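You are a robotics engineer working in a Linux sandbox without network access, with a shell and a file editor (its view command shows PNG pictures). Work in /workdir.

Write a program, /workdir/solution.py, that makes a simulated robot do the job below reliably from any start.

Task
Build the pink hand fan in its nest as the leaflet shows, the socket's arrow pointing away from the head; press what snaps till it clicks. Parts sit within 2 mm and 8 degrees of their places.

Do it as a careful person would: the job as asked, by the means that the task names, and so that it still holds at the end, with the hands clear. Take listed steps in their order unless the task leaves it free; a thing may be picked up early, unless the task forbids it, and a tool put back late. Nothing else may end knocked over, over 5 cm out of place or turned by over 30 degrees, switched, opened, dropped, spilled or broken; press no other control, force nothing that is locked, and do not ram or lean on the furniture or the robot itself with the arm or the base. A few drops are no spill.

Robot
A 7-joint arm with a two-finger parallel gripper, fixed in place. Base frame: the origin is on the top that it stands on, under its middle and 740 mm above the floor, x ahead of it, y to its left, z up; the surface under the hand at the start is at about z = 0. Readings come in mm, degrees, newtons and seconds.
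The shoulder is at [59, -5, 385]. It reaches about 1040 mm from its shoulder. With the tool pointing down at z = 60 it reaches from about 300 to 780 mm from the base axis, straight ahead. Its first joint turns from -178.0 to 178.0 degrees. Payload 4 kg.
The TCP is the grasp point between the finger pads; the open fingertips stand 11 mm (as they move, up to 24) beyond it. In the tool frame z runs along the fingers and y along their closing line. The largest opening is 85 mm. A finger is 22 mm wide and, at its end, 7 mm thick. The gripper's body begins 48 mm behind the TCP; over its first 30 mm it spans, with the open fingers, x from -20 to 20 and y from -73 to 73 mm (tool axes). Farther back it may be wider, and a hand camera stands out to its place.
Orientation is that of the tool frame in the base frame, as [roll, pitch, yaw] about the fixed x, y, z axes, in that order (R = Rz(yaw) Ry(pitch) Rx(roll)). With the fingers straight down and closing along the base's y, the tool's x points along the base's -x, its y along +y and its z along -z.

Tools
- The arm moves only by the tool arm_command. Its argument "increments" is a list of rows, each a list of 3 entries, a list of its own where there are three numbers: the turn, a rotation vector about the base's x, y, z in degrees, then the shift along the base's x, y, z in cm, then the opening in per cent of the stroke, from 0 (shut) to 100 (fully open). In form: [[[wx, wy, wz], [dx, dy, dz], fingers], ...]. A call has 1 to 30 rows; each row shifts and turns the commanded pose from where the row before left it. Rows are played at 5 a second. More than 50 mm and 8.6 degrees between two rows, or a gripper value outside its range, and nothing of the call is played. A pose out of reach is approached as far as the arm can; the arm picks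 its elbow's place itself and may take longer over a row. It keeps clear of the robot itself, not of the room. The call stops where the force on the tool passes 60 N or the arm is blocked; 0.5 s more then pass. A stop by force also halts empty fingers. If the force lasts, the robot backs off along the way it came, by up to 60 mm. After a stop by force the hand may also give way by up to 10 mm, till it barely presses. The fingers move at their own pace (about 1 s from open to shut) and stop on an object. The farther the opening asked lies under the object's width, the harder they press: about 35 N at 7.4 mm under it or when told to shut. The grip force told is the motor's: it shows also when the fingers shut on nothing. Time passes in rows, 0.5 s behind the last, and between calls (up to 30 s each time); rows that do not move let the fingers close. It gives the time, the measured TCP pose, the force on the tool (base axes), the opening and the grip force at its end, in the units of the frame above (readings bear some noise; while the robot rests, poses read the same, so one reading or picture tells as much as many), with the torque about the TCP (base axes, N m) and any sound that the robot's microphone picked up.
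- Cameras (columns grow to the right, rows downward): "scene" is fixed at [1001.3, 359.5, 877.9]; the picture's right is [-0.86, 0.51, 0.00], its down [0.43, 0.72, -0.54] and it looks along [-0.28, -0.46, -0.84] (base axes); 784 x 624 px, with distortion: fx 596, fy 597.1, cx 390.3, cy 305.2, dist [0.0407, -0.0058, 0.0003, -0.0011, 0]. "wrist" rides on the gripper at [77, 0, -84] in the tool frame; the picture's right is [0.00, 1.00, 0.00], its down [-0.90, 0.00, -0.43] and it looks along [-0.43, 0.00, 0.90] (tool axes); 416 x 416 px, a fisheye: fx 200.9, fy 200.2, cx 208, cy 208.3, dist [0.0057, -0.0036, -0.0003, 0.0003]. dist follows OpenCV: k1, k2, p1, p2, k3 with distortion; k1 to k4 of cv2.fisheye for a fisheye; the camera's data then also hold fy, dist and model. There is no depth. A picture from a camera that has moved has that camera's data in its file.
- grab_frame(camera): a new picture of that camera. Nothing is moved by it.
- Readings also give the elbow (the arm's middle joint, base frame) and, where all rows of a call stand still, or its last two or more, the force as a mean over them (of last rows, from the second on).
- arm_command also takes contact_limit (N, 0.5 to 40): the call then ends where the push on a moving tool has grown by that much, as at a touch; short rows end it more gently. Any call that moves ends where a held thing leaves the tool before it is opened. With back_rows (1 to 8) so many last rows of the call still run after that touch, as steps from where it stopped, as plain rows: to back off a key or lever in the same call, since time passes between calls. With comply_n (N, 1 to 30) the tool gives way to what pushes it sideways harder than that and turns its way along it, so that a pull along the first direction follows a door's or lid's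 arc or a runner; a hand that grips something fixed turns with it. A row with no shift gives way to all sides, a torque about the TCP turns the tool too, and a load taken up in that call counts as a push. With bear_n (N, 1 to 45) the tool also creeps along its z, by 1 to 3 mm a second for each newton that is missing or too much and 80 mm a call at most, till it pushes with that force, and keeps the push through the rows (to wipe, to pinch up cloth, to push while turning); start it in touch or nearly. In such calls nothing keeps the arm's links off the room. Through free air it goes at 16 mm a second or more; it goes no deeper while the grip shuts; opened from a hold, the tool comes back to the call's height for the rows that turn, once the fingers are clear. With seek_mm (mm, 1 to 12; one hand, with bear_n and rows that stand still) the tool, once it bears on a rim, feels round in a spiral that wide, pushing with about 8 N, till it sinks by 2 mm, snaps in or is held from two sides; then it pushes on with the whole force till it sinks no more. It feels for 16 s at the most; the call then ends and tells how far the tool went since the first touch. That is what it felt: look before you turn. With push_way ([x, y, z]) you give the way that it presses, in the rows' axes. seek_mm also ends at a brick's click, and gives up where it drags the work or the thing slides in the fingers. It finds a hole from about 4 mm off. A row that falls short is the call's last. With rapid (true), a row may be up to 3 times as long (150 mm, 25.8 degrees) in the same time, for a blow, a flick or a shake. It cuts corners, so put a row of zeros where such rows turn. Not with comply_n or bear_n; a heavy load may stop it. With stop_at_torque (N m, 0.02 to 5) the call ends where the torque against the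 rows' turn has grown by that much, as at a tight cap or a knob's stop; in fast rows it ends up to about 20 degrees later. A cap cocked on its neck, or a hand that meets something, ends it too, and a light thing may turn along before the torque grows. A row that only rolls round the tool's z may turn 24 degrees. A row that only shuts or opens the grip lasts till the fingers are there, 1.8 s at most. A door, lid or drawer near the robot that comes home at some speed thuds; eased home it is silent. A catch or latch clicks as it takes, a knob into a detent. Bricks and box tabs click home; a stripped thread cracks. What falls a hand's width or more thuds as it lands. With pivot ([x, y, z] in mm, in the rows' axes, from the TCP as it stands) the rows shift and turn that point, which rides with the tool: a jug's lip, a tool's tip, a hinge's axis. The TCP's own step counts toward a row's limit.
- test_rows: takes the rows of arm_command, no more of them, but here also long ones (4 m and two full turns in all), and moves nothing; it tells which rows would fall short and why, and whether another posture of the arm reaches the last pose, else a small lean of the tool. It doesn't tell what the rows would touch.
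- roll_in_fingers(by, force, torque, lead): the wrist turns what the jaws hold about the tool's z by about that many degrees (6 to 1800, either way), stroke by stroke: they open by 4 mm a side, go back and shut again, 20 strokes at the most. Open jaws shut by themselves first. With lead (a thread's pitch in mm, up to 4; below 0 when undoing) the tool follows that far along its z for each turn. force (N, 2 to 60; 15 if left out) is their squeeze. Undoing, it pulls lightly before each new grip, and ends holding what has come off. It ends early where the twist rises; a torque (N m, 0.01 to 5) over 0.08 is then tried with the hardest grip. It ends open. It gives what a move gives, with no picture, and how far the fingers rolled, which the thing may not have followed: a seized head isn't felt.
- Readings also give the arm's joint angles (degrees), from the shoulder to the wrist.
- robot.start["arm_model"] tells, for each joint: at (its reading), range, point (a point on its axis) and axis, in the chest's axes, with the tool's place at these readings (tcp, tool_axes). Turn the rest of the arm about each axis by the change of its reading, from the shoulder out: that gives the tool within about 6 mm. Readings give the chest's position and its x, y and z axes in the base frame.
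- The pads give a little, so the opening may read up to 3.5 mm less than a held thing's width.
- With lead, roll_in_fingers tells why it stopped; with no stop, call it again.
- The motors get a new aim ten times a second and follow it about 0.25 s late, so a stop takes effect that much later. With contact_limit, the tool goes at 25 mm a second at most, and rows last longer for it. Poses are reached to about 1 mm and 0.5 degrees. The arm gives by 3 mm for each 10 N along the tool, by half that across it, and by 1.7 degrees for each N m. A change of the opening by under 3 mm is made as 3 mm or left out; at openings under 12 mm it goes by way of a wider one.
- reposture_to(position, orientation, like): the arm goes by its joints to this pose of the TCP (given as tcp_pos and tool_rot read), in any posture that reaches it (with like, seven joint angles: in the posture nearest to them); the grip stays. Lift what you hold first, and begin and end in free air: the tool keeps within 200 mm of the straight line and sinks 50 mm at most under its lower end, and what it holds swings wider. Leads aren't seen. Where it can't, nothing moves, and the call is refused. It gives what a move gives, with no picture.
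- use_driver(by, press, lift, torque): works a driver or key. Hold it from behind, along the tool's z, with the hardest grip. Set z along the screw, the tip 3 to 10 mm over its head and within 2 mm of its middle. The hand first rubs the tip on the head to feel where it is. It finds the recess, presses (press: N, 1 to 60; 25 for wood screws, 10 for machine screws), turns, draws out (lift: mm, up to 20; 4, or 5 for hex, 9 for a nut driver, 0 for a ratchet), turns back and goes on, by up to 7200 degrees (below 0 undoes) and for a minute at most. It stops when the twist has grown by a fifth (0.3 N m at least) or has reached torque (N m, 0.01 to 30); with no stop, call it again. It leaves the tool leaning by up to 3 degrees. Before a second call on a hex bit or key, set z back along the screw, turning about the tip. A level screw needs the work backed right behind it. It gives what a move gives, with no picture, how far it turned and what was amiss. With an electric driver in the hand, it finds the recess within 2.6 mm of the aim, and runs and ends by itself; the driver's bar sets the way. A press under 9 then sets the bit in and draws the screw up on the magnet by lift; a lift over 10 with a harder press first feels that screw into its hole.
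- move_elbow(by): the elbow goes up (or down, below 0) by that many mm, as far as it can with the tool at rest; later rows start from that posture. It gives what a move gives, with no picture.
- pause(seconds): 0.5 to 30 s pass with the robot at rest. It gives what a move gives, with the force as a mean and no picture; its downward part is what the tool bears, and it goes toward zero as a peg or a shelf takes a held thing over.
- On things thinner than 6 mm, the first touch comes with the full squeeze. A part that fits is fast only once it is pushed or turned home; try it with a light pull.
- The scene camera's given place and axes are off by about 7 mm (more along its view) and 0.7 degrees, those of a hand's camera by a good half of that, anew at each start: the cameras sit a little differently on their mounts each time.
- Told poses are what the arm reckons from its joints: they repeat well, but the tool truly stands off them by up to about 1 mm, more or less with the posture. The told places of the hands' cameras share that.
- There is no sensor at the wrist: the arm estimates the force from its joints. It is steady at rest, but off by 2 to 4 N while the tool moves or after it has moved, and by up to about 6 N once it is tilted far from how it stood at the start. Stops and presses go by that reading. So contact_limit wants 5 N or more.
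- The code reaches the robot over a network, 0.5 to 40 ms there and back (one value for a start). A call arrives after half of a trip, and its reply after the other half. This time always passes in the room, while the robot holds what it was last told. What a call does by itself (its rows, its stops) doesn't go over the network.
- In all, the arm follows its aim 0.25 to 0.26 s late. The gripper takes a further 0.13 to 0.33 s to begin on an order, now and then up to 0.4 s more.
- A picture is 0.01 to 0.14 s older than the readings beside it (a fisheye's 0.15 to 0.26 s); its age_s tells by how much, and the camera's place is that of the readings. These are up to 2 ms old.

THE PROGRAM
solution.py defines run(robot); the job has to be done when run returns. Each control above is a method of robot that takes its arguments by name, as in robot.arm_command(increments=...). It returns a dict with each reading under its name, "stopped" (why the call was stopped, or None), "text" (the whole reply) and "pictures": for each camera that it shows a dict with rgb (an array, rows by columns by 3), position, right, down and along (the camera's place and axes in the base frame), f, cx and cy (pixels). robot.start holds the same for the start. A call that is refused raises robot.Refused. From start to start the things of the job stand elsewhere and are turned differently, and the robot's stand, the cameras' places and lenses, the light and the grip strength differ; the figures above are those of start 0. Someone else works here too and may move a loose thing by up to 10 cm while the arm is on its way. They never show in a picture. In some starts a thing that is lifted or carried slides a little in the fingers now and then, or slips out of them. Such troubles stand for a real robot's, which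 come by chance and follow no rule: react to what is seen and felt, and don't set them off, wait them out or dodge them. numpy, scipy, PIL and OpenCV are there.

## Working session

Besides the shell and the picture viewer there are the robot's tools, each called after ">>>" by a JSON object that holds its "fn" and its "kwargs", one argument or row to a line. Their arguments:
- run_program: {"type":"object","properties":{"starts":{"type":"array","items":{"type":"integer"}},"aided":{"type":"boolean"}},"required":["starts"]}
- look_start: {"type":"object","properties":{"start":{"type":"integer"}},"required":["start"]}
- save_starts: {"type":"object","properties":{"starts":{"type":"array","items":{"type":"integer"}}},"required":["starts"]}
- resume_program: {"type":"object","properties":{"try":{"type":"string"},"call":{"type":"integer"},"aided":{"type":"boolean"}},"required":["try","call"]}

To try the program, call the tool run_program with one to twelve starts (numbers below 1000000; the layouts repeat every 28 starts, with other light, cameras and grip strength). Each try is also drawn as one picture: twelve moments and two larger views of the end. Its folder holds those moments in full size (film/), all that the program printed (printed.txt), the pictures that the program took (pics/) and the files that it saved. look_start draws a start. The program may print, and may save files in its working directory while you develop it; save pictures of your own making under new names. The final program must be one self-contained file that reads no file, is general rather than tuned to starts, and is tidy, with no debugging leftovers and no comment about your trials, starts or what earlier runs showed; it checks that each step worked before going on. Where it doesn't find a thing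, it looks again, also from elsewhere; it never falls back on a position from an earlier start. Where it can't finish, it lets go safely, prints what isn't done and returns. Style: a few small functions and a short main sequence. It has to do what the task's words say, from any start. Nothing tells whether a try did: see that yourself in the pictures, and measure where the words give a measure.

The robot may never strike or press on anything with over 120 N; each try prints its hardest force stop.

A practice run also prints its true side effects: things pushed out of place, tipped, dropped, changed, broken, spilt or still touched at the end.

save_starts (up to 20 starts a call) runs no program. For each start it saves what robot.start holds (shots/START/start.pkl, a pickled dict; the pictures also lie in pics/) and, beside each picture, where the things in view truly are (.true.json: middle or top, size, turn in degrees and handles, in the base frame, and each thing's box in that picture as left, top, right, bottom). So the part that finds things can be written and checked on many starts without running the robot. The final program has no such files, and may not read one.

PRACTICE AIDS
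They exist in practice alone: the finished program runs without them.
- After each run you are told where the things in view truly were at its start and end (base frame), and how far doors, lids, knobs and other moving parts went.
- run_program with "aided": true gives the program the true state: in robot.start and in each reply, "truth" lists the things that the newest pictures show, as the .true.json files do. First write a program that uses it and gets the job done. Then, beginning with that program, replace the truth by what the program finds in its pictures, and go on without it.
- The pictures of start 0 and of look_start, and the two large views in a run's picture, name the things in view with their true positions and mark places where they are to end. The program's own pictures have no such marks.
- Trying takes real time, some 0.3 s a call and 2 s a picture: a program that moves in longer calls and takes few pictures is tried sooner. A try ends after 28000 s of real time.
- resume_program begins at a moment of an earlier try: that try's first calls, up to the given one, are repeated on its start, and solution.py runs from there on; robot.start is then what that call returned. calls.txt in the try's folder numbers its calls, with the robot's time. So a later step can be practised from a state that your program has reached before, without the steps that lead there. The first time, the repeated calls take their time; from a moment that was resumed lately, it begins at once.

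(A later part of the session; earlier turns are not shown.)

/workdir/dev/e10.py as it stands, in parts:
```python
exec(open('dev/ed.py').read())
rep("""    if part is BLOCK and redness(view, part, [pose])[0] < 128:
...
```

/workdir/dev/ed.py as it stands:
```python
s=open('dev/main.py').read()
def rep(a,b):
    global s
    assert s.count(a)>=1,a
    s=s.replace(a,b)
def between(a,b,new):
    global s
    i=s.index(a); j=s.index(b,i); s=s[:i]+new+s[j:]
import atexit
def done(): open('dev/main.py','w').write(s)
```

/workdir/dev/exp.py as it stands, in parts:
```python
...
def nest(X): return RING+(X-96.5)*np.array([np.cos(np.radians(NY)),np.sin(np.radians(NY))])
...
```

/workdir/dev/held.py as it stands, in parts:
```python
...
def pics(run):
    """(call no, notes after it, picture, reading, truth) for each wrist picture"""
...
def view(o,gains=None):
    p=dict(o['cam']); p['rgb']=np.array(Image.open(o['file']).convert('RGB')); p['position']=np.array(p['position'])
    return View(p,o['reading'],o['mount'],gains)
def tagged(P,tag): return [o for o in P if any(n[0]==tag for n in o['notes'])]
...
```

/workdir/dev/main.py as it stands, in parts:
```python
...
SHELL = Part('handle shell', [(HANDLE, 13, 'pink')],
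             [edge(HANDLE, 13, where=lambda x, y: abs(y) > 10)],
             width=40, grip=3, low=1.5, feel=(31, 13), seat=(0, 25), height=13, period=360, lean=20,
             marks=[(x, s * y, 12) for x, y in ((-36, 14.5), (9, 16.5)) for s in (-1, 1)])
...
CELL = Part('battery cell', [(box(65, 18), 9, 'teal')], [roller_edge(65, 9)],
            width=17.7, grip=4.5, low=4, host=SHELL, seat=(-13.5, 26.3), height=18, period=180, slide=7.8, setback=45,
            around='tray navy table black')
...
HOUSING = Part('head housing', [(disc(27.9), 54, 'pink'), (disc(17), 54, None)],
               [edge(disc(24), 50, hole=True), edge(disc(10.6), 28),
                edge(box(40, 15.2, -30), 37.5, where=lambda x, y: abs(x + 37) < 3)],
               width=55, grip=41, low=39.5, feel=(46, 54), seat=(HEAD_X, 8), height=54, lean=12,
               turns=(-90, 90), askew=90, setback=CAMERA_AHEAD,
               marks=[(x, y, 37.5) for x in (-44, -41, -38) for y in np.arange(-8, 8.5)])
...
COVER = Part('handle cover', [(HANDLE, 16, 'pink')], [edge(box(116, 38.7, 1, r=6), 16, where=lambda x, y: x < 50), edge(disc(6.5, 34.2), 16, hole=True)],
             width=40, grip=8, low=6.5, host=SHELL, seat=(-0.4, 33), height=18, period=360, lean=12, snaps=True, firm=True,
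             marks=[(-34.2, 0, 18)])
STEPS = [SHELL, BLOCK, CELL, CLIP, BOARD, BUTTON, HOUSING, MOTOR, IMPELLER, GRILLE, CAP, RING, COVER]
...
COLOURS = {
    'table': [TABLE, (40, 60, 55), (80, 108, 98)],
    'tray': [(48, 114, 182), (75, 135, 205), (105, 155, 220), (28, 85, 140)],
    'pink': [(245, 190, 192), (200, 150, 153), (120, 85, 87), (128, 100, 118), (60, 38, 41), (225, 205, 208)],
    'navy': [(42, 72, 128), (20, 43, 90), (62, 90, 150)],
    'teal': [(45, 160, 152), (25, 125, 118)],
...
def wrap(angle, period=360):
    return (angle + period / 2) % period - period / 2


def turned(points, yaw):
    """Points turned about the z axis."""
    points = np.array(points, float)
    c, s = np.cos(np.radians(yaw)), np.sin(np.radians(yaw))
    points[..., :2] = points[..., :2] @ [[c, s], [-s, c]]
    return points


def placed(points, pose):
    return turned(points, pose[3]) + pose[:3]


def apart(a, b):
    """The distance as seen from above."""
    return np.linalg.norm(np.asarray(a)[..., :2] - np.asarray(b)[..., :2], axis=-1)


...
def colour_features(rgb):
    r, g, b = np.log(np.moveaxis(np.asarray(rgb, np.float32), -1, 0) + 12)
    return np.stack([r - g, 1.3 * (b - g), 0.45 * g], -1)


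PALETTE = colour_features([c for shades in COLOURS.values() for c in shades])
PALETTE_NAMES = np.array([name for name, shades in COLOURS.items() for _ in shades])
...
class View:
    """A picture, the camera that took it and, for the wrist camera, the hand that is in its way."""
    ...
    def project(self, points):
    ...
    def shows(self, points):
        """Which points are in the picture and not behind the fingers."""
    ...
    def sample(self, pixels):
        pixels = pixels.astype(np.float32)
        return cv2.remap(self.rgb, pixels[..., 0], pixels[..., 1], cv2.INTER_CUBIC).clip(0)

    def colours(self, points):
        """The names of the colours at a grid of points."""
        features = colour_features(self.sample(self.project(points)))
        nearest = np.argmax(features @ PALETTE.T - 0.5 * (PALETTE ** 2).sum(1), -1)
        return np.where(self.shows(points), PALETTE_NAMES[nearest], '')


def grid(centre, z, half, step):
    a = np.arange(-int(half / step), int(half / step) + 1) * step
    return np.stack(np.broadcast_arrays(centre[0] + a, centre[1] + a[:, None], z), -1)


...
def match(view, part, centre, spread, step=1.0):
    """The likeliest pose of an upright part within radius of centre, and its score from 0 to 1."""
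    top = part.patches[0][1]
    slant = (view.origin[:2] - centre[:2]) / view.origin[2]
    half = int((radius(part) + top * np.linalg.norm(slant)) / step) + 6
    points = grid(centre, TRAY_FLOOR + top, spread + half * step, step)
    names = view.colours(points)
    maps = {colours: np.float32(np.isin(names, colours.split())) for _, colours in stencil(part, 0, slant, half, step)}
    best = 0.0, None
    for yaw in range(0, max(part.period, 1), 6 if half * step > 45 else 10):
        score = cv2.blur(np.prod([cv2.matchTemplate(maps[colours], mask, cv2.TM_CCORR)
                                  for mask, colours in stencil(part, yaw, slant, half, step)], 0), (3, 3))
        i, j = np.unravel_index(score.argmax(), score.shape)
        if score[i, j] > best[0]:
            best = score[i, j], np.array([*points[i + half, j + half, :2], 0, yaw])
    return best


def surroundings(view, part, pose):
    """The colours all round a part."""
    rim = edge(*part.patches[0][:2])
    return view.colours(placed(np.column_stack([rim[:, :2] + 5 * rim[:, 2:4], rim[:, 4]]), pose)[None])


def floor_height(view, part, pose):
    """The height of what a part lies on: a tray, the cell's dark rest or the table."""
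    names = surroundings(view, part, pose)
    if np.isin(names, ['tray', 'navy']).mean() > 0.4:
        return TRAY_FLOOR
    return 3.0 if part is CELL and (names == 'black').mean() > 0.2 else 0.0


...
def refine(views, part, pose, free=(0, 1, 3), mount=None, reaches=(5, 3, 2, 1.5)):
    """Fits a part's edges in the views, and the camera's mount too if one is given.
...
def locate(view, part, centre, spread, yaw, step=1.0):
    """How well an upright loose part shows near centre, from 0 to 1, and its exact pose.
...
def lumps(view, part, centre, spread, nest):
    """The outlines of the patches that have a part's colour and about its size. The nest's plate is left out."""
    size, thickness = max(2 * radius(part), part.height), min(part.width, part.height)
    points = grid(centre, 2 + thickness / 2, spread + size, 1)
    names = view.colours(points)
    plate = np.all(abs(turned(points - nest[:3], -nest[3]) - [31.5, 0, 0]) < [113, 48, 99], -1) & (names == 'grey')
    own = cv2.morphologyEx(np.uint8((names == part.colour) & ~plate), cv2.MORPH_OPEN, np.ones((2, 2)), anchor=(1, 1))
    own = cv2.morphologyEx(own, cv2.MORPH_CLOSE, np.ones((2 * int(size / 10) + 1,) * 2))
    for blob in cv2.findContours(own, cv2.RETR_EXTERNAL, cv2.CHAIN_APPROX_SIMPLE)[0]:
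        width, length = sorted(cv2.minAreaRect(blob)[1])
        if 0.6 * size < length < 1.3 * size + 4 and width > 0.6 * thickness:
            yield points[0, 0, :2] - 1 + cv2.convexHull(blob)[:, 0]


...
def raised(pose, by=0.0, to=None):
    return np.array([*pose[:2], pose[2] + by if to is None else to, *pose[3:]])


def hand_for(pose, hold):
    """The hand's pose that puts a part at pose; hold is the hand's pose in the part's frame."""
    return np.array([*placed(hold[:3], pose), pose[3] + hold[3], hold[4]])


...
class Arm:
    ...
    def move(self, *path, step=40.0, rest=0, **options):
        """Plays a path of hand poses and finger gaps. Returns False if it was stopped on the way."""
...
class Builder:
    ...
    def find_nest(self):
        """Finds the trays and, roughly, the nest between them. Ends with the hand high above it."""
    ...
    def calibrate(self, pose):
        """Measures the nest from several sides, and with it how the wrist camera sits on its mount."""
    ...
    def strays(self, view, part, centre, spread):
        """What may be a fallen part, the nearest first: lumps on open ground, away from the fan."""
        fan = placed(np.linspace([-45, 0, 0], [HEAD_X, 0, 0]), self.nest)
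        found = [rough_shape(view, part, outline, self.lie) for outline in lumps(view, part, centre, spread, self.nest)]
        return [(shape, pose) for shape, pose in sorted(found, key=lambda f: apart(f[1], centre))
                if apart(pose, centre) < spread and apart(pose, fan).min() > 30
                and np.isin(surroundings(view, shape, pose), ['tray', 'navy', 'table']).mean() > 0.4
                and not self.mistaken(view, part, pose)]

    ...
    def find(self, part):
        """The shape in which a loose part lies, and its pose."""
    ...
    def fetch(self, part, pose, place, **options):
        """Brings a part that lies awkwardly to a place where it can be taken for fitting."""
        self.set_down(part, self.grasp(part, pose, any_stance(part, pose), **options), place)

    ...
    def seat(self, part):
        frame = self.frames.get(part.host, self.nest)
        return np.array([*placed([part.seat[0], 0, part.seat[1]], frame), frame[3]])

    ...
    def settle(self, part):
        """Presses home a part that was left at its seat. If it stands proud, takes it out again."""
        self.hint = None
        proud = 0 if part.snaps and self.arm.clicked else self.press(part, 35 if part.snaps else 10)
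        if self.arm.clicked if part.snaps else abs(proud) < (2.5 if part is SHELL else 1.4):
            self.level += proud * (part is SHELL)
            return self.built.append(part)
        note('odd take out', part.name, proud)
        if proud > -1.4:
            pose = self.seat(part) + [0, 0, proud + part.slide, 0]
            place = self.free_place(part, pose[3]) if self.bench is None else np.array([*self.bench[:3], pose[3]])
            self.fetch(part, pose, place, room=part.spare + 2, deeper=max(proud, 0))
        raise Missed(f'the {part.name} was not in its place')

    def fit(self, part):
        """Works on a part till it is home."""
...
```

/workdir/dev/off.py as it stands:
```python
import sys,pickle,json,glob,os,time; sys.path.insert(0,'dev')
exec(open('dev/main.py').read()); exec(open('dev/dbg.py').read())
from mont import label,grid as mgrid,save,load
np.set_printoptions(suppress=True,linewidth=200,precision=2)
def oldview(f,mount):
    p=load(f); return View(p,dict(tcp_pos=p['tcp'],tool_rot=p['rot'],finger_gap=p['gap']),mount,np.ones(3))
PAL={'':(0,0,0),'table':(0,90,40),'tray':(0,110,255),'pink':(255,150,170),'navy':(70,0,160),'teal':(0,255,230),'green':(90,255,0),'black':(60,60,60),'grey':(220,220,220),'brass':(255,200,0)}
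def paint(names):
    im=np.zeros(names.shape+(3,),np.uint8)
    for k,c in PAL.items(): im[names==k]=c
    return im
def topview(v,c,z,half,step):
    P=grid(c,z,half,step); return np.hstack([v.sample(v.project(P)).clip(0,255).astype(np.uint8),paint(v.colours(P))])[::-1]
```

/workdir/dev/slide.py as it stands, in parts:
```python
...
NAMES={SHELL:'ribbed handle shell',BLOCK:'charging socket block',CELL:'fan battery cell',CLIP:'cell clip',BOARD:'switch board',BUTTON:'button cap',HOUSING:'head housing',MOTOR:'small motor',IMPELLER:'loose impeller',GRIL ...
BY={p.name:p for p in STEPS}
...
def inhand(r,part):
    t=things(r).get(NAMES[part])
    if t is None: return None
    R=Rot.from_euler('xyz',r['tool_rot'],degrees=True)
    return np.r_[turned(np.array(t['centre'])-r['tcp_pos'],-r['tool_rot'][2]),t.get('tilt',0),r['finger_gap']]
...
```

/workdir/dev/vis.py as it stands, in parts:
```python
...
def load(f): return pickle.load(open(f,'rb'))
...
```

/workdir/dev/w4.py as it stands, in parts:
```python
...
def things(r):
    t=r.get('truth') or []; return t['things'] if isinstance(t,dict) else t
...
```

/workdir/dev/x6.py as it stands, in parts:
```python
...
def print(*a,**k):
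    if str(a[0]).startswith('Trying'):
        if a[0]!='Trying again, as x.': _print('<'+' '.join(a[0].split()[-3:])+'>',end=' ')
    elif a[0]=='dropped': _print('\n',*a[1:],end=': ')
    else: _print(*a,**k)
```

View /workdir/runs/040_start61/film.png

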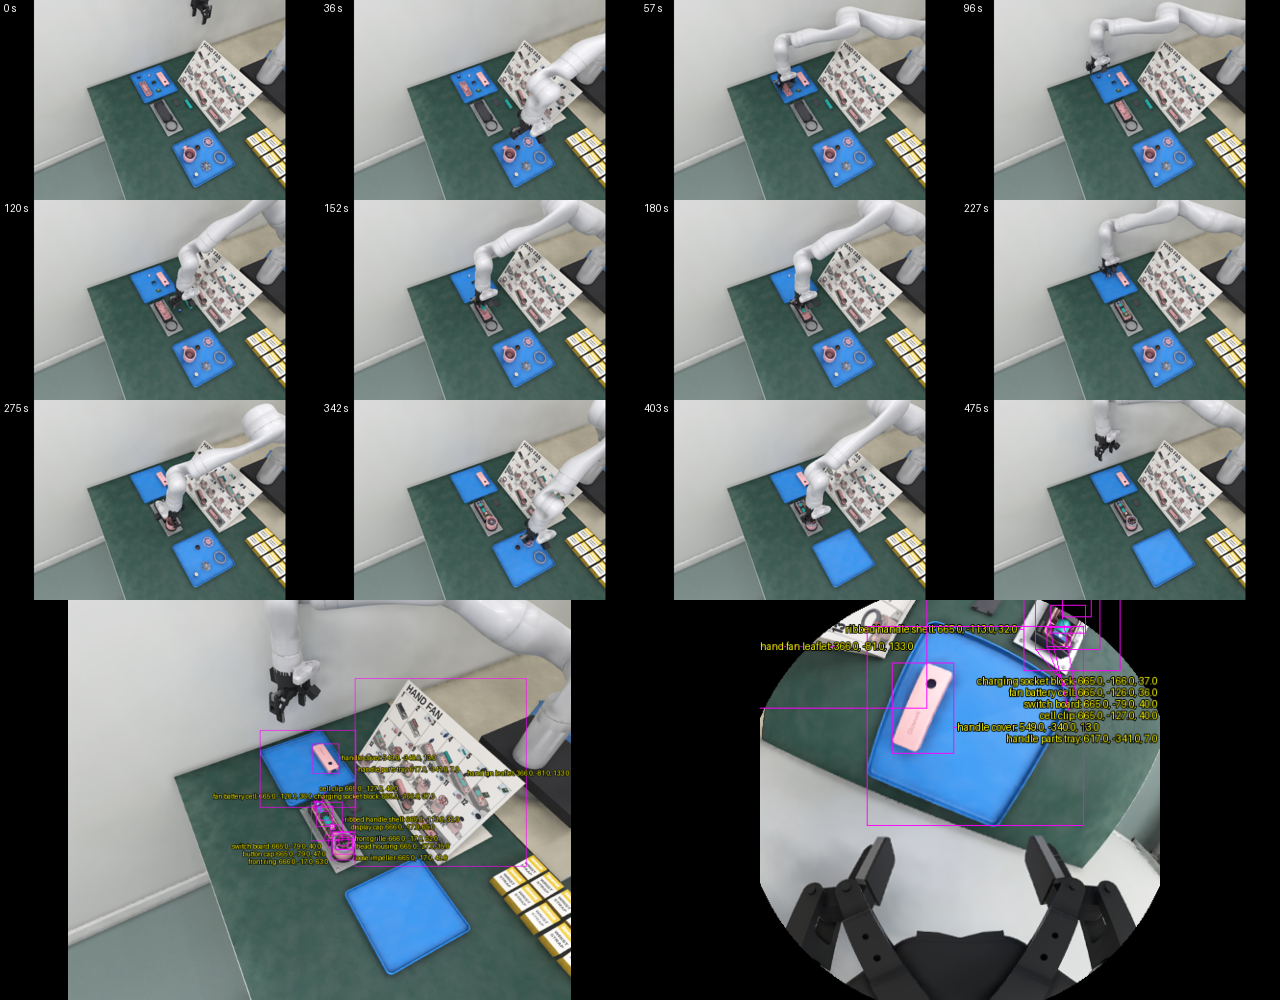

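```bash
cd /workdir && cat dev/held.py | head -40; cat > /tmp/t.py <<'EOF'
exec(open('dev/ds.py').read())
P=pics('runs/040_start61'); g=view(P[0]).gains
for o in P:
    t=things(o).get('handle cover')
    if not t: continue
    v=view(o,g); c=np.array(t['centre'],float)
    if apart(v.origin,c)>200: continue
    s,p=match(v,COVER,c,20,1.25)
    if p is None: continue
    p[2]=4
    fits=[refine([v],COVER,p+[0,0,0,turn],(0,1,3),reaches=(5,3,2,2,1.5)) for turn in (0,180)]
    out=[]
    for f in fits:
        red = v.sample(v.project(placed([[[34, 0, 15], [-34, 0, 15]]], f[0])))[0, :, 0]
        out.append((np.round(f[0],1).tolist(),round(f[2],2),np.round(red)))
    print(o.get('n'),np.round(v.origin),round(s,2),out,locate(v,COVER,c,20,0,1.25)[0])
    last=v
n=last.colours(grid(c,20,90,1)); 
col={k:np.array(c[0]) for k,c in COLOURS.items()}; col['']=np.zeros(3)
im=np.array([[col[x] for x in r] for r in n],np.uint8)
a=last.sample(last.project(grid(c,20,90,1))).clip(0,255).astype(np.uint8)
cv2.imwrite('v/a.png',cv2.resize(np.hstack([a,im])[...,::-1],None,fx=3,fy=3,interpolation=cv2.INTER_NEAREST)); print(g,last.sample(last.project(grid(c,20,5,5))))
EOF
python3 /tmp/t.py
```

```text
exec(open('dev/off.py').read())
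from PIL import Image
def pics(run):
    """(call no, notes after it, picture, reading, truth) for each wrist picture"""
    L=load(f'{run}/log.pkl'); out=[]; last=None; mount=np.zeros(6)
    files=sorted(glob.glob(f'{run}/pics/*_wrist.png')); files=[f for f in files if not f.endswith('000_wrist.png')]; k=0
    for l in L:
        if l[0]=='note':
            if l[2][0]=='calibrated': mount=l[2][2]
            if out and out[-1]['n']==l[1]: out[-1]['notes'].append(l[2])
        elif l[0]=='grab_frame':
            if l[2]['camera']!='wrist': continue
            f=files[k]; k+=1; j=json.load(open(f[:-4]+'.json'))
            out.append(dict(n=l[1],notes=[],file=f,cam=j,reading=last,truth=l[3].get('truth')))
        else: last=l[3]
    for o in out: o['mount']=mount
    return out
def view(o,gains=None):
    p=dict(o['cam']); p['rgb']=np.array(Image.open(o['file']).convert('RGB')); p['position']=np.array(p['position'])
    return View(p,o['reading'],o['mount'],gains)
def tagged(P,tag): return [o for o in P if any(n[0]==tag for n in o['notes'])]
if __name__=='__main__':
    P=pics(sys.argv[1]); print(P[0]['cam'].keys(),len(P))
    ims=[]
    for o in tagged(P,'held'):
        im=np.array(Image.open(o['file']).convert('RGB'))[150:370,108:308]
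        ims.append(label(cv2.resize(im,None,fx=1.7,fy=1.7,interpolation=cv2.INTER_CUBIC),o['notes'][0][1]))
    save('v/a.png',mgrid(ims,5))
19 [ 604. -327.  229.] 0.53 [([550.5, -340.6, 4.0, 89.7], np.float64(0.8), array([ 31., 151.], dtype=float32)), ([550.6, -339.0, 4.0, 269.7], np.float64(0.72), array([155.,  30.], dtype=float32))] 0.42916488211329396
21 [ 683. -240.  169.] 0.21 [([571.7, -326.3, 4.0, 161.6], np.float64(0.24), array([164.,  35.], dtype=float32)), ([564.7, -324.9, 4.0, 342.5], np.float64(0.29), array([ 34., 160.], dtype=float32))] 0.0
38 [ 681. -329.  151.] 0.19 [([564.4, -361.0, 4.0, 49.2], np.float64(0.26), array([ 43., 164.], dtype=float32)), ([566.3, -362.0, 4.0, 228.8], np.float64(0.3), array([164.,  44.], dtype=float32))] 0.0
78 [ 614. -265.  169.] 0.38 [([552.1, -339.6, 4.0, 89.7], np.float64(0.5), array([ 32., 166.], dtype=float32)), ([552.1, -338.6, 4.0, 269.7], np.float64(0.55), array([165.,  31.], dtype=float32))] 0.0
89 [ 616. -194.  169.] 0.5 [([549.6, -340.8, 4.0, 89.9], np.float64(0.91), array([ 17., 150.], dtype=float32)), ([550.1, -335.4, 4.0, 269.6], np.float64(0.63), array([155.,  89.], dtype=float32))] 0.4539056483981679
103 [ 613. -334.  169.] 0.1 [([551.1, -339.9, 4.0, 89.6], np.float64(0.39), array([ 35., 163.], dtype=float32)), ([551.1, -340.1, 4.0, 269.6], np.float64(0.34), array([162.,  35.], dtype=float32))] 0.0
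109 [ 604. -327.  229.] 0.12 [([550.3, -341.0, 4.0, 89.7], np.float64(0.83), array([ 35., 159.], dtype=float32)), ([550.3, -339.5, 4.0, 269.7], np.float64(0.77), array([164.,  33.], dtype=float32))] 0.0
111 [ 614. -334.  169.] 0.41 [([551.8, -340.8, 4.0, 89.6], np.float64(0.31), array([ 31., 162.], dtype=float32)), ([551.8, -340.4, 4.0, 269.6], np.float64(0.36), array([165.,  30.], dtype=float32))] 0.12885225364347783
213 [ 605. -326.  229.] 0.28 [([550.9, -340.8, 4.0, 89.7], np.float64(0.77), array([ 34., 153.], dtype=float32)), ([551.0, -339.2, 4.0, 269.7], np.float64(0.8), array([160.,  32.], dtype=float32))] 0.0
219 [ 609. -328.  269.] 0.18 [([550.6, -340.8, 4.0, 89.7], np.float64(0.87), array([ 35., 162.], dtype=float32)), ([550.6, -339.0, 4.0, 269.7], np.float64(0.86), array([158.,  33.], dtype=float32))] 0.0
225 [ 599. -328.  229.] 0.07 [([550.3, -341.5, 4.0, 89.6], np.float64(0.8), array([ 36., 164.], dtype=float32)), ([550.4, -339.4, 4.0, 269.6], np.float64(0.84), array([162.,  33.], dtype=float32))] 0.0
[0.65 0.69 0.69] [[[164.53 160.38 161.77]
  [164.52 162.88 163.85]
  [163.9  162.61 162.73]]

 [[163.91 160.95 161.57]
  [164.21 163.34 163.61]
  [164.44 165.58 166.09]]

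 [[164.52 162.55 162.75]
  [163.86 162.55 163.89]
  [164.5  166.44 167.13]]]
```

View /workdir/v/a.png

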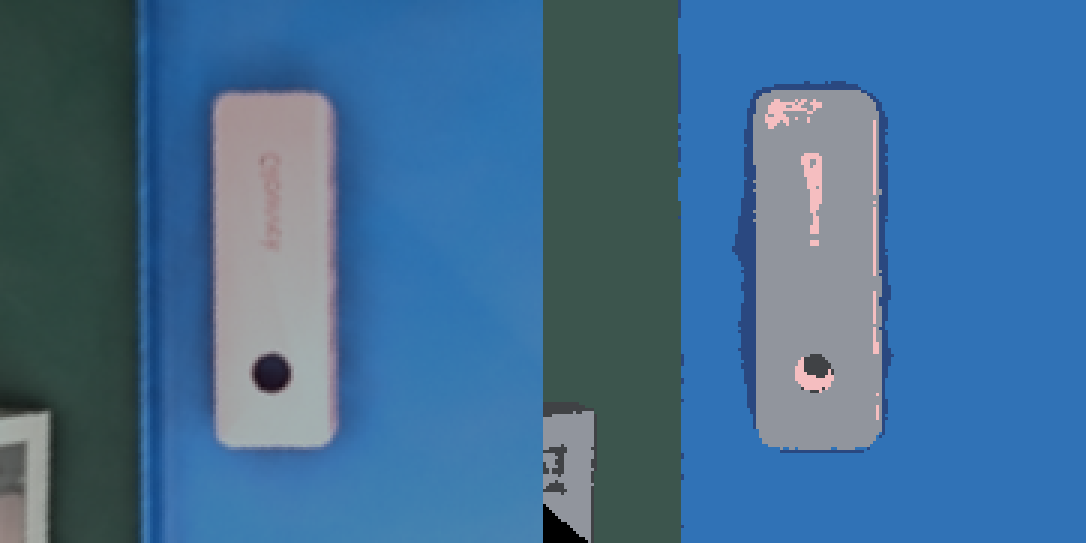

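```bash
cd /workdir && cat > /tmp/t.py <<'EOF'
exec(open('dev/ds.py').read())
seen={}
for run in sorted(glob.glob('runs/0[234]*')):
    if not os.path.exists(run+'/log.pkl'): continue
    st=run.split('start')[1]
    try:
        P=pics(run); g=view(P[0]).gains
    except Exception as e: continue
    seen[st]=(g,run)
for st,(g,run) in sorted(seen.items(),key=lambda x:x[1][0][1]):
    L=load(run+'/log.pkl'); q={}
    for l in L:
        if l[0]=='note' and l[2][0]=='fit' and l[2][1] not in q: q[l[2][1]]=l[2][2]
    print(run[5:].ljust(13),np.round(g,2),' '.join(f'{q.get(p.name,0):.2f}'[1:] for p in STEPS))
EOF
python3 /tmp/t.py
```

```text
040_start61   [0.65 0.69 0.69] .90 .88 .84 .86 .73 .00 .76 .94 .79 .60 .75 .83 .00
030_start18   [0.72 0.75 0.77] .89 .68 .94 .81 .74 .83 .78 .94 .77 .74 .77 .87 .88
038_start3    [0.78 0.76 0.76] .00 .00 .00 .00 .00 .00 .85 .59 .75 .71 .77 .86 .00
031_start15   [0.74 0.77 0.78] .87 .87 .92 .79 .69 .72 .84 .94 .80 .89 .61 .85 .70
035_start35   [0.75 0.78 0.77] .88 .87 .91 .82 .71 .85 .83 .93 .70 .84 .73 .83 .77
040_start64   [0.78 0.79 0.77] .91 .90 .93 .82 .71 .80 .84 .95 .82 .84 .64 .86 .80
040_start58   [0.79 0.8  0.84] .90 .83 .88 .83 .70 .89 .82 .95 .83 .90 .64 .86 .79
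036_start42   [0.79 0.82 0.83] .94 .80 .87 .81 .68 .80 .79 .93 .78 .82 .63 .87 .66
035_start29   [0.83 0.83 0.83] .90 .91 .83 .80 .68 .82 .84 .94 .75 .74 .62 .84 .71
034_start22   [0.83 0.84 0.83] .00 .00 .00 .00 .00 .00 .00 .93 .00 .00 .00 .00 .00
031_start5    [0.83 0.85 0.86] .94 .79 .84 .82 .70 .72 .84 .91 .68 .84 .76 .85 .80
040_start62   [0.82 0.87 0.88] .93 .89 .95 .84 .71 .86 .86 .94 .83 .87 .70 .86 .81
033_start6    [0.86 0.89 0.89] .92 .86 .92 .85 .67 .82 .85 .91 .74 .88 .69 .86 .90
030_start21   [0.86 0.89 0.92] .93 .89 .93 .66 .71 .82 .84 .93 .74 .83 .76 .86 .80
035_start31   [0.85 0.89 0.93] .90 .95 .91 .81 .69 .89 .87 .92 .74 .83 .71 .85 .79
036_start50   [0.87 0.89 0.88] .95 .92 .95 .79 .71 .91 .87 .91 .67 .84 .72 .87 .83
035_start28   [0.92 0.9  0.88] .89 .75 .89 .84 .65 .84 .89 .85 .73 .82 .68 .86 .78
038_start9    [0.9  0.91 0.9 ] .00 .00 .00 .00 .00 .00 .86 .95 .81 .90 .60 .84 .00
030_start20   [0.87 0.91 0.94] .86 .86 .89 .83 .69 .90 .82 .93 .72 .84 .73 .86 .78
036_start47   [0.87 0.91 0.94] .91 .84 .92 .84 .70 .85 .85 .92 .77 .86 .66 .87 .80
036_start51   [0.88 0.91 0.92] .84 .89 .94 .77 .67 .91 .86 .92 .72 .81 .66 .86 .85
030_start19   [0.9  0.92 0.94] .91 .91 .96 .76 .68 .89 .87 .93 .74 .88 .64 .86 .00
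030_start24   [0.87 0.92 0.99] .93 .88 .89 .76 .71 .78 .87 .94 .76 .87 .64 .86 .85
030_start27   [0.83 0.92 0.96] .86 .90 .94 .86 .68 .81 .86 .93 .70 .89 .69 .86 .78
036_start43   [0.94 0.92 0.92] .92 .85 .26 .84 .68 .89 .89 .91 .71 .82 .72 .87 .79
031_start25   [0.95 0.93 0.89] .87 .85 .95 .70 .72 .80 .86 .93 .65 .74 .76 .87 .87
036_start44   [0.94 0.93 0.94] .96 .83 .88 .78 .68 .81 .87 .91 .76 .82 .66 .86 .83
036_start49   [0.91 0.93 0.97] .93 .91 .94 .78 .68 .81 .87 .91 .78 .87 .61 .85 .81
035_start34   [0.94 0.94 0.96] .94 .86 .95 .82 .68 .88 .86 .92 .76 .81 .63 .85 .83
040_start60   [0.91 0.94 0.97] .92 .86 .85 .85 .72 .66 .86 .94 .82 .86 .71 .88 .78
040_start53   [0.98 0.96 0.94] .87 .73 .95 .74 .68 .76 .84 .00 .00 .00 .00 .00 .00
039_start0    [0.97 0.97 0.97] .89 .82 .94 .81 .00 .00 .00 .00 .00 .00 .00 .00 .00
040_start56   [0.94 0.97 0.99] .88 .86 .92 .79 .70 .81 .87 .92 .82 .84 .78 .87 .79
039_start7    [0.98 0.98 0.99] .87 .88 .88 .82 .65 .00 .00 .00 .00 .00 .00 .00 .00
038_start13   [0.95 0.98 0.97] .00 .00 .00 .00 .00 .00 .89 .91 .71 .79 .81 .00 .00
039_start16   [0.95 0.98 0.96] .95 .75 .90 .83 .00 .00 .00 .00 .00 .00 .00 .00 .00
035_start33   [0.92 0.98 0.99] .93 .85 .94 .81 .68 .80 .86 .92 .78 .83 .72 .86 .81
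032_start17   [0.94 0.99 1.01] .00 .00 .00 .00 .00 .00 .00 .92 .00 .00 .00 .00 .00
029_start1    [0.95 1.   1.07] .90 .00 .00 .00 .00 .00 .88 .00 .00 .00 .00 .00 .00
035_start37   [0.98 1.   1.04] .90 .85 .85 .75 .69 .88 .88 .90 .72 .75 .80 .86 .79
035_start40   [0.98 1.   0.96] .95 .78 .88 .81 .73 .86 .88 .91 .68 .79 .76 .88 .83
030_start26   [0.98 1.01 1.07] .94 .80 .94 .79 .68 .91 .88 .90 .74 .81 .79 .84 .83
039_start10   [1.05 1.04 1.03] .91 .77 .93 .70 .63 .91 .88 .94 .83 .83 .61 .85 .82
039_start2    [0.98 1.04 1.01] .93 .87 .88 .83 .70 .00 .00 .00 .00 .00 .00 .00 .00
029_start8    [1.07 1.08 1.08] .95 .00 .00 .00 .00 .00 .87 .00 .00 .00 .00 .00 .00
036_start41   [1.05 1.08 1.1 ] .92 .79 .89 .82 .70 .80 .88 .91 .71 .77 .00 .00 .00
036_start52   [1.03 1.08 1.08] .95 .86 .95 .71 .68 .87 .87 .93 .78 .82 .59 .84 .83
040_start54   [1.15 1.08 1.03] .96 .81 .93 .72 .71 .86 .88 .95 .82 .80 .65 .84 .84
035_start30   [1.05 1.09 1.13] .92 .73 .84 .70 .70 .81 .88 .91 .71 .74 .70 .84 .82
035_start32   [1.07 1.09 1.13] .94 .80 .90 .77 .68 .78 .88 .92 .67 .80 .71 .84 .83
036_start46   [1.13 1.09 1.05] .90 .85 .93 .79 .66 .86 .88 .91 .69 .72 .00 .00 .00
040_start55   [1.09 1.09 1.1 ] .91 .89 .85 .72 .68 .84 .87 .92 .80 .79 .68 .85 .80
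040_start63   [1.11 1.09 1.01] .87 .82 .93 .82 .65 .82 .88 .92 .81 .81 .69 .85 .77
038_start4    [1.11 1.1  1.1 ] .00 .00 .00 .00 .00 .00 .88 .92 .76 .79 .70 .87 .00
036_start45   [1.03 1.1  1.13] .90 .81 .91 .77 .64 .75 .89 .92 .77 .79 .69 .84 .78
030_start23   [1.15 1.12 1.15] .86 .85 .94 .79 .64 .88 .89 .90 .77 .76 .64 .85 .78
039_start11   [1.15 1.13 1.1 ] .95 .87 .85 .79 .00 .00 .00 .00 .00 .00 .00 .00 .00
027_start14   [1.05 1.15 1.24] .96 .95 .92 .77 .71 .90 .89 .85 .67 .76 .71 .84 .86
033_start12   [1.13 1.16 1.15] .94 .81 .89 .72 .68 .89 .88 .00 .00 .00 .00 .00 .00
036_start48   [1.18 1.16 1.13] .88 .94 .87 .80 .67 .87 .89 .90 .72 .77 .72 .84 .84
040_start59   [1.2  1.16 1.13] .91 .83 .95 .69 .71 .89 .90 .93 .80 .81 .73 .83 .80
035_start39   [1.3  1.27 1.26] .96 .79 .87 .63 .55 .80 .89 .90 .78 .74 .70 .84 .84
040_start57   [1.22 1.27 1.31] .90 .83 .88 .77 .65 .88 .88 .95 .81 .82 .66 .85 .79
035_start36   [1.33 1.31 1.33] .95 .81 .94 .70 .67 .93 .88 .90 .75 .72 .68 .84 .84
```

```bash
cd /workdir && cp dev/main.py dev/main_v7b.py && grep -n "'grey'\|'pink'\|part.colour\|np.isin" dev/main.py | cut -c1-170; cat dev/off.py | head; cat > dev/e11.py <<'EOF'
exec(open('dev/ed.py').read())
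rep("""        features = colour_features(self.sample(self.project(points)))
        nearest = np.argmax(features @ PALETTE.T - 0.5 * (PALETTE ** 2).sum(1), -1)
        return np.where(self.shows(points), PALETTE_NAMES[nearest], '')
""","""        rgb = self.sample(self.project(points))
        nearest = np.argmax(colour_features(rgb) @ PALETTE.T - 0.5 * (PALETTE ** 2).sum(1), -1)
        names = np.where((rgb / self.gains).min(-1) > 200, 'glare', PALETTE_NAMES[nearest])
        return np.where(self.shows(points), names, '')


def coloured(names, colours):
    \"\"\"Which of the named colours are among those wanted. Glare may be either of the pale ones.\"\"\"
    return np.isin(names, colours.split() + ['glare'] * ('pink' in colours or 'grey' in colours))
""")
rep("np.float32(np.isin(names, colours.split()))","np.float32(coloured(names, colours))")
rep("np.isin(names, ['tray', 'navy'])","coloured(names, 'tray navy')")
rep("& (names == 'grey')","& coloured(names, 'grey')")
rep("(names == part.colour) & ~plate","coloured(names, part.colour) & ~plate")
rep("np.isin(surroundings(view, shape, pose), ['tray', 'navy', 'table'])","coloured(surroundings(view, shape, pose), 'tray navy table')")
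rep("""        if proud > -1.4:
""","""        if proud > -1.4 or part is HOUSING:   # the fingertips miss the rim of a housing that is cocked
""")
done()
EOF
python3 dev/e11.py
cat > /tmp/t.py <<'EOF'
exec(open('dev/ds.py').read())
import sys
def bright(o,g,k):
    p=dict(o['cam']); a=np.array(Image.open(o['file']).convert('RGB')).astype(float)*k
    a=np.where(a>200,200+55*np.tanh((a-200)/55),a) if k>1 else a
    p['rgb']=a.astype(np.uint8); p['position']=np.array(p['position'])
    return View(p,o['reading'],o['mount'],g/k)
for run in ['runs/040_start61','runs/030_start18','runs/031_start15','runs/036_start42','runs/035_start36']:
  P=pics(run); g=view(P[0]).gains
  ov=[o for o in P if abs(o['reading']['tcp_pos'][2]-150)<3][:3]
  T={}
  for o in ov: T.update(things(o))
  for k in ((1,1.15) if g[1]<1 else (1,0.85)):
    V=[bright(o,g,k) for o in ov]; out=[]
    for part in STEPS:
        c=np.array(T[NAMES[part]]['centre'],float)
        if part is HOUSING: c[:2]+=turned([10,0],T[NAMES[part]]['yaw'])
        q=[locate(v,part,c,12,0,1.25) for v in V if apart(v.origin,c)<200]
        out.append(max([a for a,p in q if a and apart(p,c)<5]+[0]))
    close={}
    for o in tagged(P,'fit'):
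        n=[n for n in o['notes'] if n[0]=='fit'][0]
        if n[3] is not None and n[1] not in close: close[n[1]]=locate(bright(o,g,k),BY[n[1]],np.array(n[3]),35,0)[0]
    print(run[5:],k,' '.join(f'{x:.2f}'[1:] for x in out),'|',' '.join(f'{close.get(p.name,0):.2f}'[1:] for p in STEPS))
EOF
python3 /tmp/t.py
```

```text
119:NEST = Part('nest', [(box(220, 90, 31.5), 12, 'grey'), (box(130, 54), 12, 'black')],
123:SHELL = Part('handle shell', [(HANDLE, 13, 'pink')],
139:BUTTON = Part('button cap', [(disc(6), 9.5, 'pink')], [edge(disc(5.5), 9.5, -0.5)],
142:HOUSING = Part('head housing', [(disc(27.9), 54, 'pink'), (disc(17), 54, None)],
151:IMPELLER = Part('impeller', [(disc(21), 9, 'grey black'), (disc(9), 9, 'grey')], [edge(disc(6.1), 17)],
153:GRILLE = Part('front grille', [(disc(26), 4, 'pink grey'), (disc(22), 4, 'tray navy table grey black'), (disc(15), 4, None), (disc(12.4), 8, 'pink')],
158:RING = Part('front ring', [(disc(29.5), 9, 'grey'), (disc(23), 9, 'tray navy table black')],
161:COVER = Part('handle cover', [(HANDLE, 16, 'pink')], [edge(box(116, 38.7, 1, r=6), 16, where=lambda x, y: x < 50), edge(disc(6.5, 34.2), 16, hole=True)],
170:    'pink': [(245, 190, 192), (200, 150, 153), (120, 85, 87), (128, 100, 118), (60, 38, 41), (225, 205, 208)],
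175:    'grey': [(145, 149, 157), (102, 109, 123), (122, 128, 126), (215, 220, 222)],
319:    maps = {colours: np.float32(np.isin(names, colours.split())) for _, colours in stencil(part, 0, slant, half, step)}
339:    if np.isin(names, ['tray', 'navy']).mean() > 0.4:
459:    plate = np.all(abs(turned(points - nest[:3], -nest[3]) - [31.5, 0, 0]) < [113, 48, 99], -1) & (names == 'grey')
460:    own = cv2.morphologyEx(np.uint8((names == part.colour) & ~plate), cv2.MORPH_OPEN, np.ones((2, 2)), anchor=(1, 1))
484:    shape = replace(part, patches=[(box(length, width), thickness, part.colour)], width=width, grip=grip, low=grip,
736:                   for other in STEPS[STEPS.index(part) + 1:] if other.colour == part.colour)
744:                and np.isin(surroundings(view, shape, pose), ['tray', 'navy', 'table']).mean() > 0.4
import sys,pickle,json,glob,os,time; sys.path.insert(0,'dev')
exec(open('dev/main.py').read()); exec(open('dev/dbg.py').read())
from mont import label,grid as mgrid,save,load
np.set_printoptions(suppress=True,linewidth=200,precision=2)
def oldview(f,mount):
    p=load(f); return View(p,dict(tcp_pos=p['tcp'],tool_rot=p['rot'],finger_gap=p['gap']),mount,np.ones(3))
PAL={'':(0,0,0),'table':(0,90,40),'tray':(0,110,255),'pink':(255,150,170),'navy':(70,0,160),'teal':(0,255,230),'green':(90,255,0),'black':(60,60,60),'grey':(220,220,220),'brass':(255,200,0)}
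def paint(names):
    im=np.zeros(names.shape+(3,),np.uint8)
    for k,c in PAL.items(): im[names==k]=c
040_start61 1 .92 .89 .86 .85 .85 .79 .75 .98 .56 .87 .66 .88 .75 | .95 .85 .83 .88 .72 .83 .89 .94 .79 .93 .77 .84 .00
040_start61 1.15 .95 .89 .83 .85 .78 .87 .76 .98 .60 .90 .66 .90 .77 | .95 .85 .84 .88 .73 .89 .89 .95 .76 .91 .75 .84 .00
030_start18 1 .93 .96 .76 .85 .81 .76 .77 .97 .68 .84 .71 .87 .70 | .92 .68 .93 .81 .73 .93 .89 .95 .82 .89 .76 .87 .88
030_start18 1.15 .94 .95 .59 .85 .76 .82 .81 .98 .68 .89 .70 .87 .76 | .93 .75 .92 .81 .73 .90 .89 .96 .79 .92 .76 .88 .90
031_start15 1 .89 .85 .80 .80 .75 .70 .80 .97 .71 .89 .63 .87 .77 | .86 .86 .93 .79 .68 .85 .88 .97 .84 .93 .60 .86 .79
031_start15 1.15 .93 .76 .77 .78 .72 .82 .81 .98 .72 .94 .63 .89 .66 | .88 .85 .93 .79 .69 .93 .89 .97 .84 .95 .59 .86 .81
036_start42 1 .92 .87 .89 .81 .78 .77 .79 .97 .71 .86 .59 .88 .80 | .94 .78 .87 .81 .69 .81 .90 .93 .81 .89 .63 .86 .82
036_start42 1.15 .96 .88 .89 .83 .79 .85 .81 .97 .77 .90 .58 .89 .76 | .96 .84 .87 .79 .69 .90 .90 .95 .81 .92 .63 .86 .92
035_start36 1 .96 .84 .84 .83 .73 .90 .82 .95 .62 .72 .68 .86 .63 | .95 .80 .94 .72 .66 .93 .88 .94 .81 .79 .69 .84 .85
035_start36 0.85 .97 .85 .84 .84 .75 .90 .82 .95 .67 .72 .67 .86 .63 | .95 .76 .94 .72 .67 .93 .88 .93 .81 .78 .69 .85 .85
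```

```bash
cd /workdir && cat > /tmp/t.py <<'EOF'
exec(open('dev/ds.py').read())
from multiprocessing import Pool
def job(run):
    P=pics(run); g=view(P[0]).gains; out=[]
    for o in tagged(P,'fit'):
        n=[n for n in o['notes'] if n[0]=='fit'][0]
        if n[2]<0.47: continue
        v=view(o,g); out.append((STEPS.index(BY[n[1]]),[locate(v,p,np.array(n[3]),8,0)[0] for p in STEPS]))
    return out
runs=sorted(glob.glob('runs/040*')+glob.glob('runs/036*')+['runs/030_start18','runs/031_start15'])
with Pool(os.cpu_count()) as pool: R=sum(pool.map(job,runs),[])
for i,p in enumerate(STEPS):
    A=np.array([q for k,q in R if k==i]); print(p.name.ljust(14),f'min own {A[:,i].min():.2f} ',' '.join(f'{x:.2f}'[1:] if j!=i else ' - ' for j,x in enumerate(A.max(0))))
EOF
nproc; time python3 /tmp/t.py
```

```text
2
handle shell   min own 0.84   -  .00 .00 .00 .00 .00 .16 .00 .00 .00 .00 .00 .00
socket block   min own 0.68  .00  -  .00 .00 .00 .00 .00 .00 .00 .00 .00 .00 .00
battery cell   min own 0.83  .00 .00  -  .00 .00 .00 .00 .00 .00 .00 .00 .00 .00
cell clip      min own 0.70  .00 .24 .00  -  .00 .00 .00 .00 .00 .00 .43 .00 .00
switch board   min own 0.63  .00 .00 .00 .00  -  .00 .00 .33 .00 .00 .00 .00 .00
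button cap     min own 0.71  .00 .00 .00 .00 .33  -  .00 .47 .00 .00 .00 .00 .00
head housing   min own 0.84  .16 .00 .00 .00 .00 .00  -  .00 .00 .00 .00 .00 .00
motor          min own 0.91  .00 .00 .00 .00 .35 .25 .00  -  .00 .00 .00 .00 .00
impeller       min own 0.77  .00 .00 .00 .00 .00 .00 .00 .00  -  .00 .00 .00 .00
front grille   min own 0.78  .00 .00 .00 .00 .00 .00 .00 .18 .00  -  .00 .00 .00
display cap    min own 0.58  .00 .00 .00 .29 .00 .00 .00 .00 .00 .00  -  .00 .00
front ring     min own 0.82  .00 .00 .00 .00 .00 .00 .00 .00 .00 .00 .00  -  .00
handle cover   min own 0.77  .00 .00 .00 .00 .00 .00 .17 .00 .16 .00 .00 .00  - 
real	2m1.439s
user	3m42.515s
sys	0m0.524s
```

```bash
cd /workdir && cat > /tmp/t.py <<'EOF'
exec(open("dev/slide.py").read().split("\nif __na"+"me__")[0])
tot=0
for run in sorted(os.path.dirname(f) for f in glob.glob("runs/0[234]*/log.pkl")):
    if run[5:8] in ('037','038','039','034','032'): continue
    L=load(run+'/log.pkl'); R={l[1]:l[3] for l in L if l[0]=='arm_command'}; g=None
    for l in L:
        if l[0]=='note' and l[2][0]=='grasp': g=l[1]
        if l[0]=='note' and l[2][0]=='carried' and g in R and l[1] in R:
            part=BY[l[2][1]]; a,b=inhand(R[g],part),inhand(R[l[1]],part)
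            if a is None or b is None: continue
            tot+=1
            y=wrap((things(R[l[1]])[NAMES[part]]['yaw']-R[l[1]]['tool_rot'][2])-(things(R[g])[NAMES[part]]['yaw']-R[g]['tool_rot'][2]))
            d=b-a
            if (abs(d[:3]).max()>1.9 or abs(d[3])>2 or abs(y)>2.5) and not (part is CELL and abs(d[:3]).max()<1.9): print(run[5:],part.name,np.round(d,1),'yaw',round(y,1))
print(tot)
EOF
python3 /tmp/t.py
```

```text
021_start11 motor [ 0.2  0.3 -0.3  0.   0. ] yaw -16.3
021_start12 handle cover [ 0.3 -0.3 -5.3  1.   0. ] yaw 0.4
021_start13 head housing [ 0.6 -0.1  0.8  3.   0. ] yaw 0.1
021_start13 motor [ 0.3  1.2 -1.1 -1.  -0.4] yaw 14.8
021_start16 motor [-0.6  0.4 -0.6 -1.   0. ] yaw -17.0
021_start5 battery cell [  0.5  25.  -52.9 159.  -18. ] yaw 1.0
021_start5 motor [-0.9  0.2  0.1  0.  -0.4] yaw -9.7
027_start1 motor [ 1.4  0.  -0.5  2.  -0.5] yaw 9.3
027_start15 motor [  9.9 -94.6 -52.8  90.  -15.6] yaw -70.0
030_start17 head housing [ 2.  -0.2  1.8  6.   0. ] yaw -2.0
030_start17 motor [-1.  -0.4 -0.7  0.   0. ] yaw -14.0
030_start17 motor [-19.4 -12.  -76.5  90.  -15.6] yaw -46.0
030_start25 battery cell [ -0.    0.6 -25.6  -1.  -18. ] yaw -0.4
031_start17 motor [ -3.3 -22.5 -60.4  90.  -16. ] yaw -7.0
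031_start5 handle cover [ 0.7 -0.1 -3.2  3.   0. ] yaw -0.1
033_start10 front grille [ -5.4 -26.5 -48.2   0.  -23.5] yaw -5.1
033_start11 button cap [-0.2 -0.2 -0.1 -1.   0. ] yaw -22.9
033_start11 motor [-0.2 -0.5 -0.2  0.   0. ] yaw -19.3
033_start12 head housing [-1.3 -0.9 -0.1  0.  -0.6] yaw -6.7
033_start13 socket block [ 0.3 -0.3 -3.6  0.   0. ] yaw 1.1
033_start16 motor [ 25.8  19.5 -47.3   0.  -16. ] yaw 5.1
033_start6 handle shell [-0.5  0.4 -2.5  1.   0. ] yaw 0.1
033_start6 handle shell [ 0.6 -0.2 -6.2  0.   0. ] yaw 0.7
033_start6 handle shell [ 0.6 -0.1 -2.9  0.   0. ] yaw 0.5
033_start6 handle shell [ 0.8  0.4 -2.9  0.   0. ] yaw 0.8
033_start6 motor [ 0.1 -0.  -2.3 -1.   0. ] yaw -2.0
035_start30 handle shell [-1.3 -0.5 -4.   1.   0. ] yaw 0.5
035_start34 motor [ 0.3  0.3 -0.1  1.  -0.4] yaw -11.1
035_start35 head housing [-0.1 -0.1  1.6  0.  -0.3] yaw -5.9
035_start35 head housing [-2.  -0.7  2.2  3.  -0.3] yaw -7.7
035_start35 impeller [-0.2 -0.7  0.4  0.   0. ] yaw -3.2
035_start35 display cap [ 0.3 -0.1  0.2  0.  -0.3] yaw -5.9
035_start37 handle cover [ 0.6 -0.3 -4.9  1.   0. ] yaw 0.6
035_start37 handle cover [-0.6  0.  -2.3  0.   0. ] yaw 0.2
035_start40 button cap [-0.6 -0.2 -1.9 -1.   0. ] yaw 0.4
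035_start40 motor [-0.1  0.3  0.2  1.  -0.3] yaw -9.7
036_start41 front grille [  7.9  -9.1 -66.4 172.  -23.5] yaw 10.7
036_start45 handle shell [ 0.1  0.2 -3.7  1.   0. ] yaw 0.7
036_start46 front grille [  54.3 -120.4  -58.5  150.   -23.8] yaw -12.0
040_start53 head housing [ 1.2  0.3  0.9  1.  -0.5] yaw 7.2
040_start58 head housing [ 0.6  0.3 -2.2  1.   0. ] yaw 0.1
040_start61 handle shell [-0.5  0.1 -3.7  0.   0. ] yaw 0.1
040_start62 handle shell [-0.3  0.4 -6.4  1.   0. ] yaw 0.0
040_start62 handle shell [-0.4  0.5 -5.3  1.   0. ] yaw -0.2
040_start63 handle shell [-1.   0.1 -4.3  0.   0. ] yaw -0.1
040_start63 handle shell [-1.  -0.2 -4.2  1.   0. ] yaw -0.1
040_start63 motor [-0.1 -0.6 -0.5  0.  -0.4] yaw 7.0
1233
```

```bash
cd /workdir && cat > dev/x7.py <<'EOF'

_OFF=[0]
def _th(b,name):
    for l in b.robot.log[::-1]:
        if l[0]!='note':
            t=l[3].get('truth') or []; t=t['things'] if isinstance(t,dict) else t
            for x in t:
                if x['name']==name: return np.round(turned(np.array(x['centre'])-b.nest[:3],-b.nest[3])).tolist(),round(wrap(x['yaw']-b.nest[3])),x['tilt']
def hook(b,part,hold,seat):
    if part is HOUSING and _OFF[0]:
        hold[3]+=_OFF[0]; _OFF[0]=0; b.arm.move(raised(hand_for(seat,hold),to=b.arm.pose[2]),rest=2)
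def _run(robot):
    b=Builder(robot); b.calibrate(b.find_nest()); b.fit(SHELL)
    home=b.find(HOUSING)[1]
    for off in (7,-7,4,-4,10,-10,-6,6):
        _OFF[0]=off
        try: b.fit(HOUSING)
        except Failed as e: print(off,e,_th(b,'head housing')); return
        print(off,_th(b,'head housing'),_th(b,'ribbed handle shell'))
        b.built.pop(); b.fetch(HOUSING,b.seat(HOUSING),home)
EOF
cat dev/main.py dev/dbg.py dev/x7.py > solution.py
```

```text
(no output)
```

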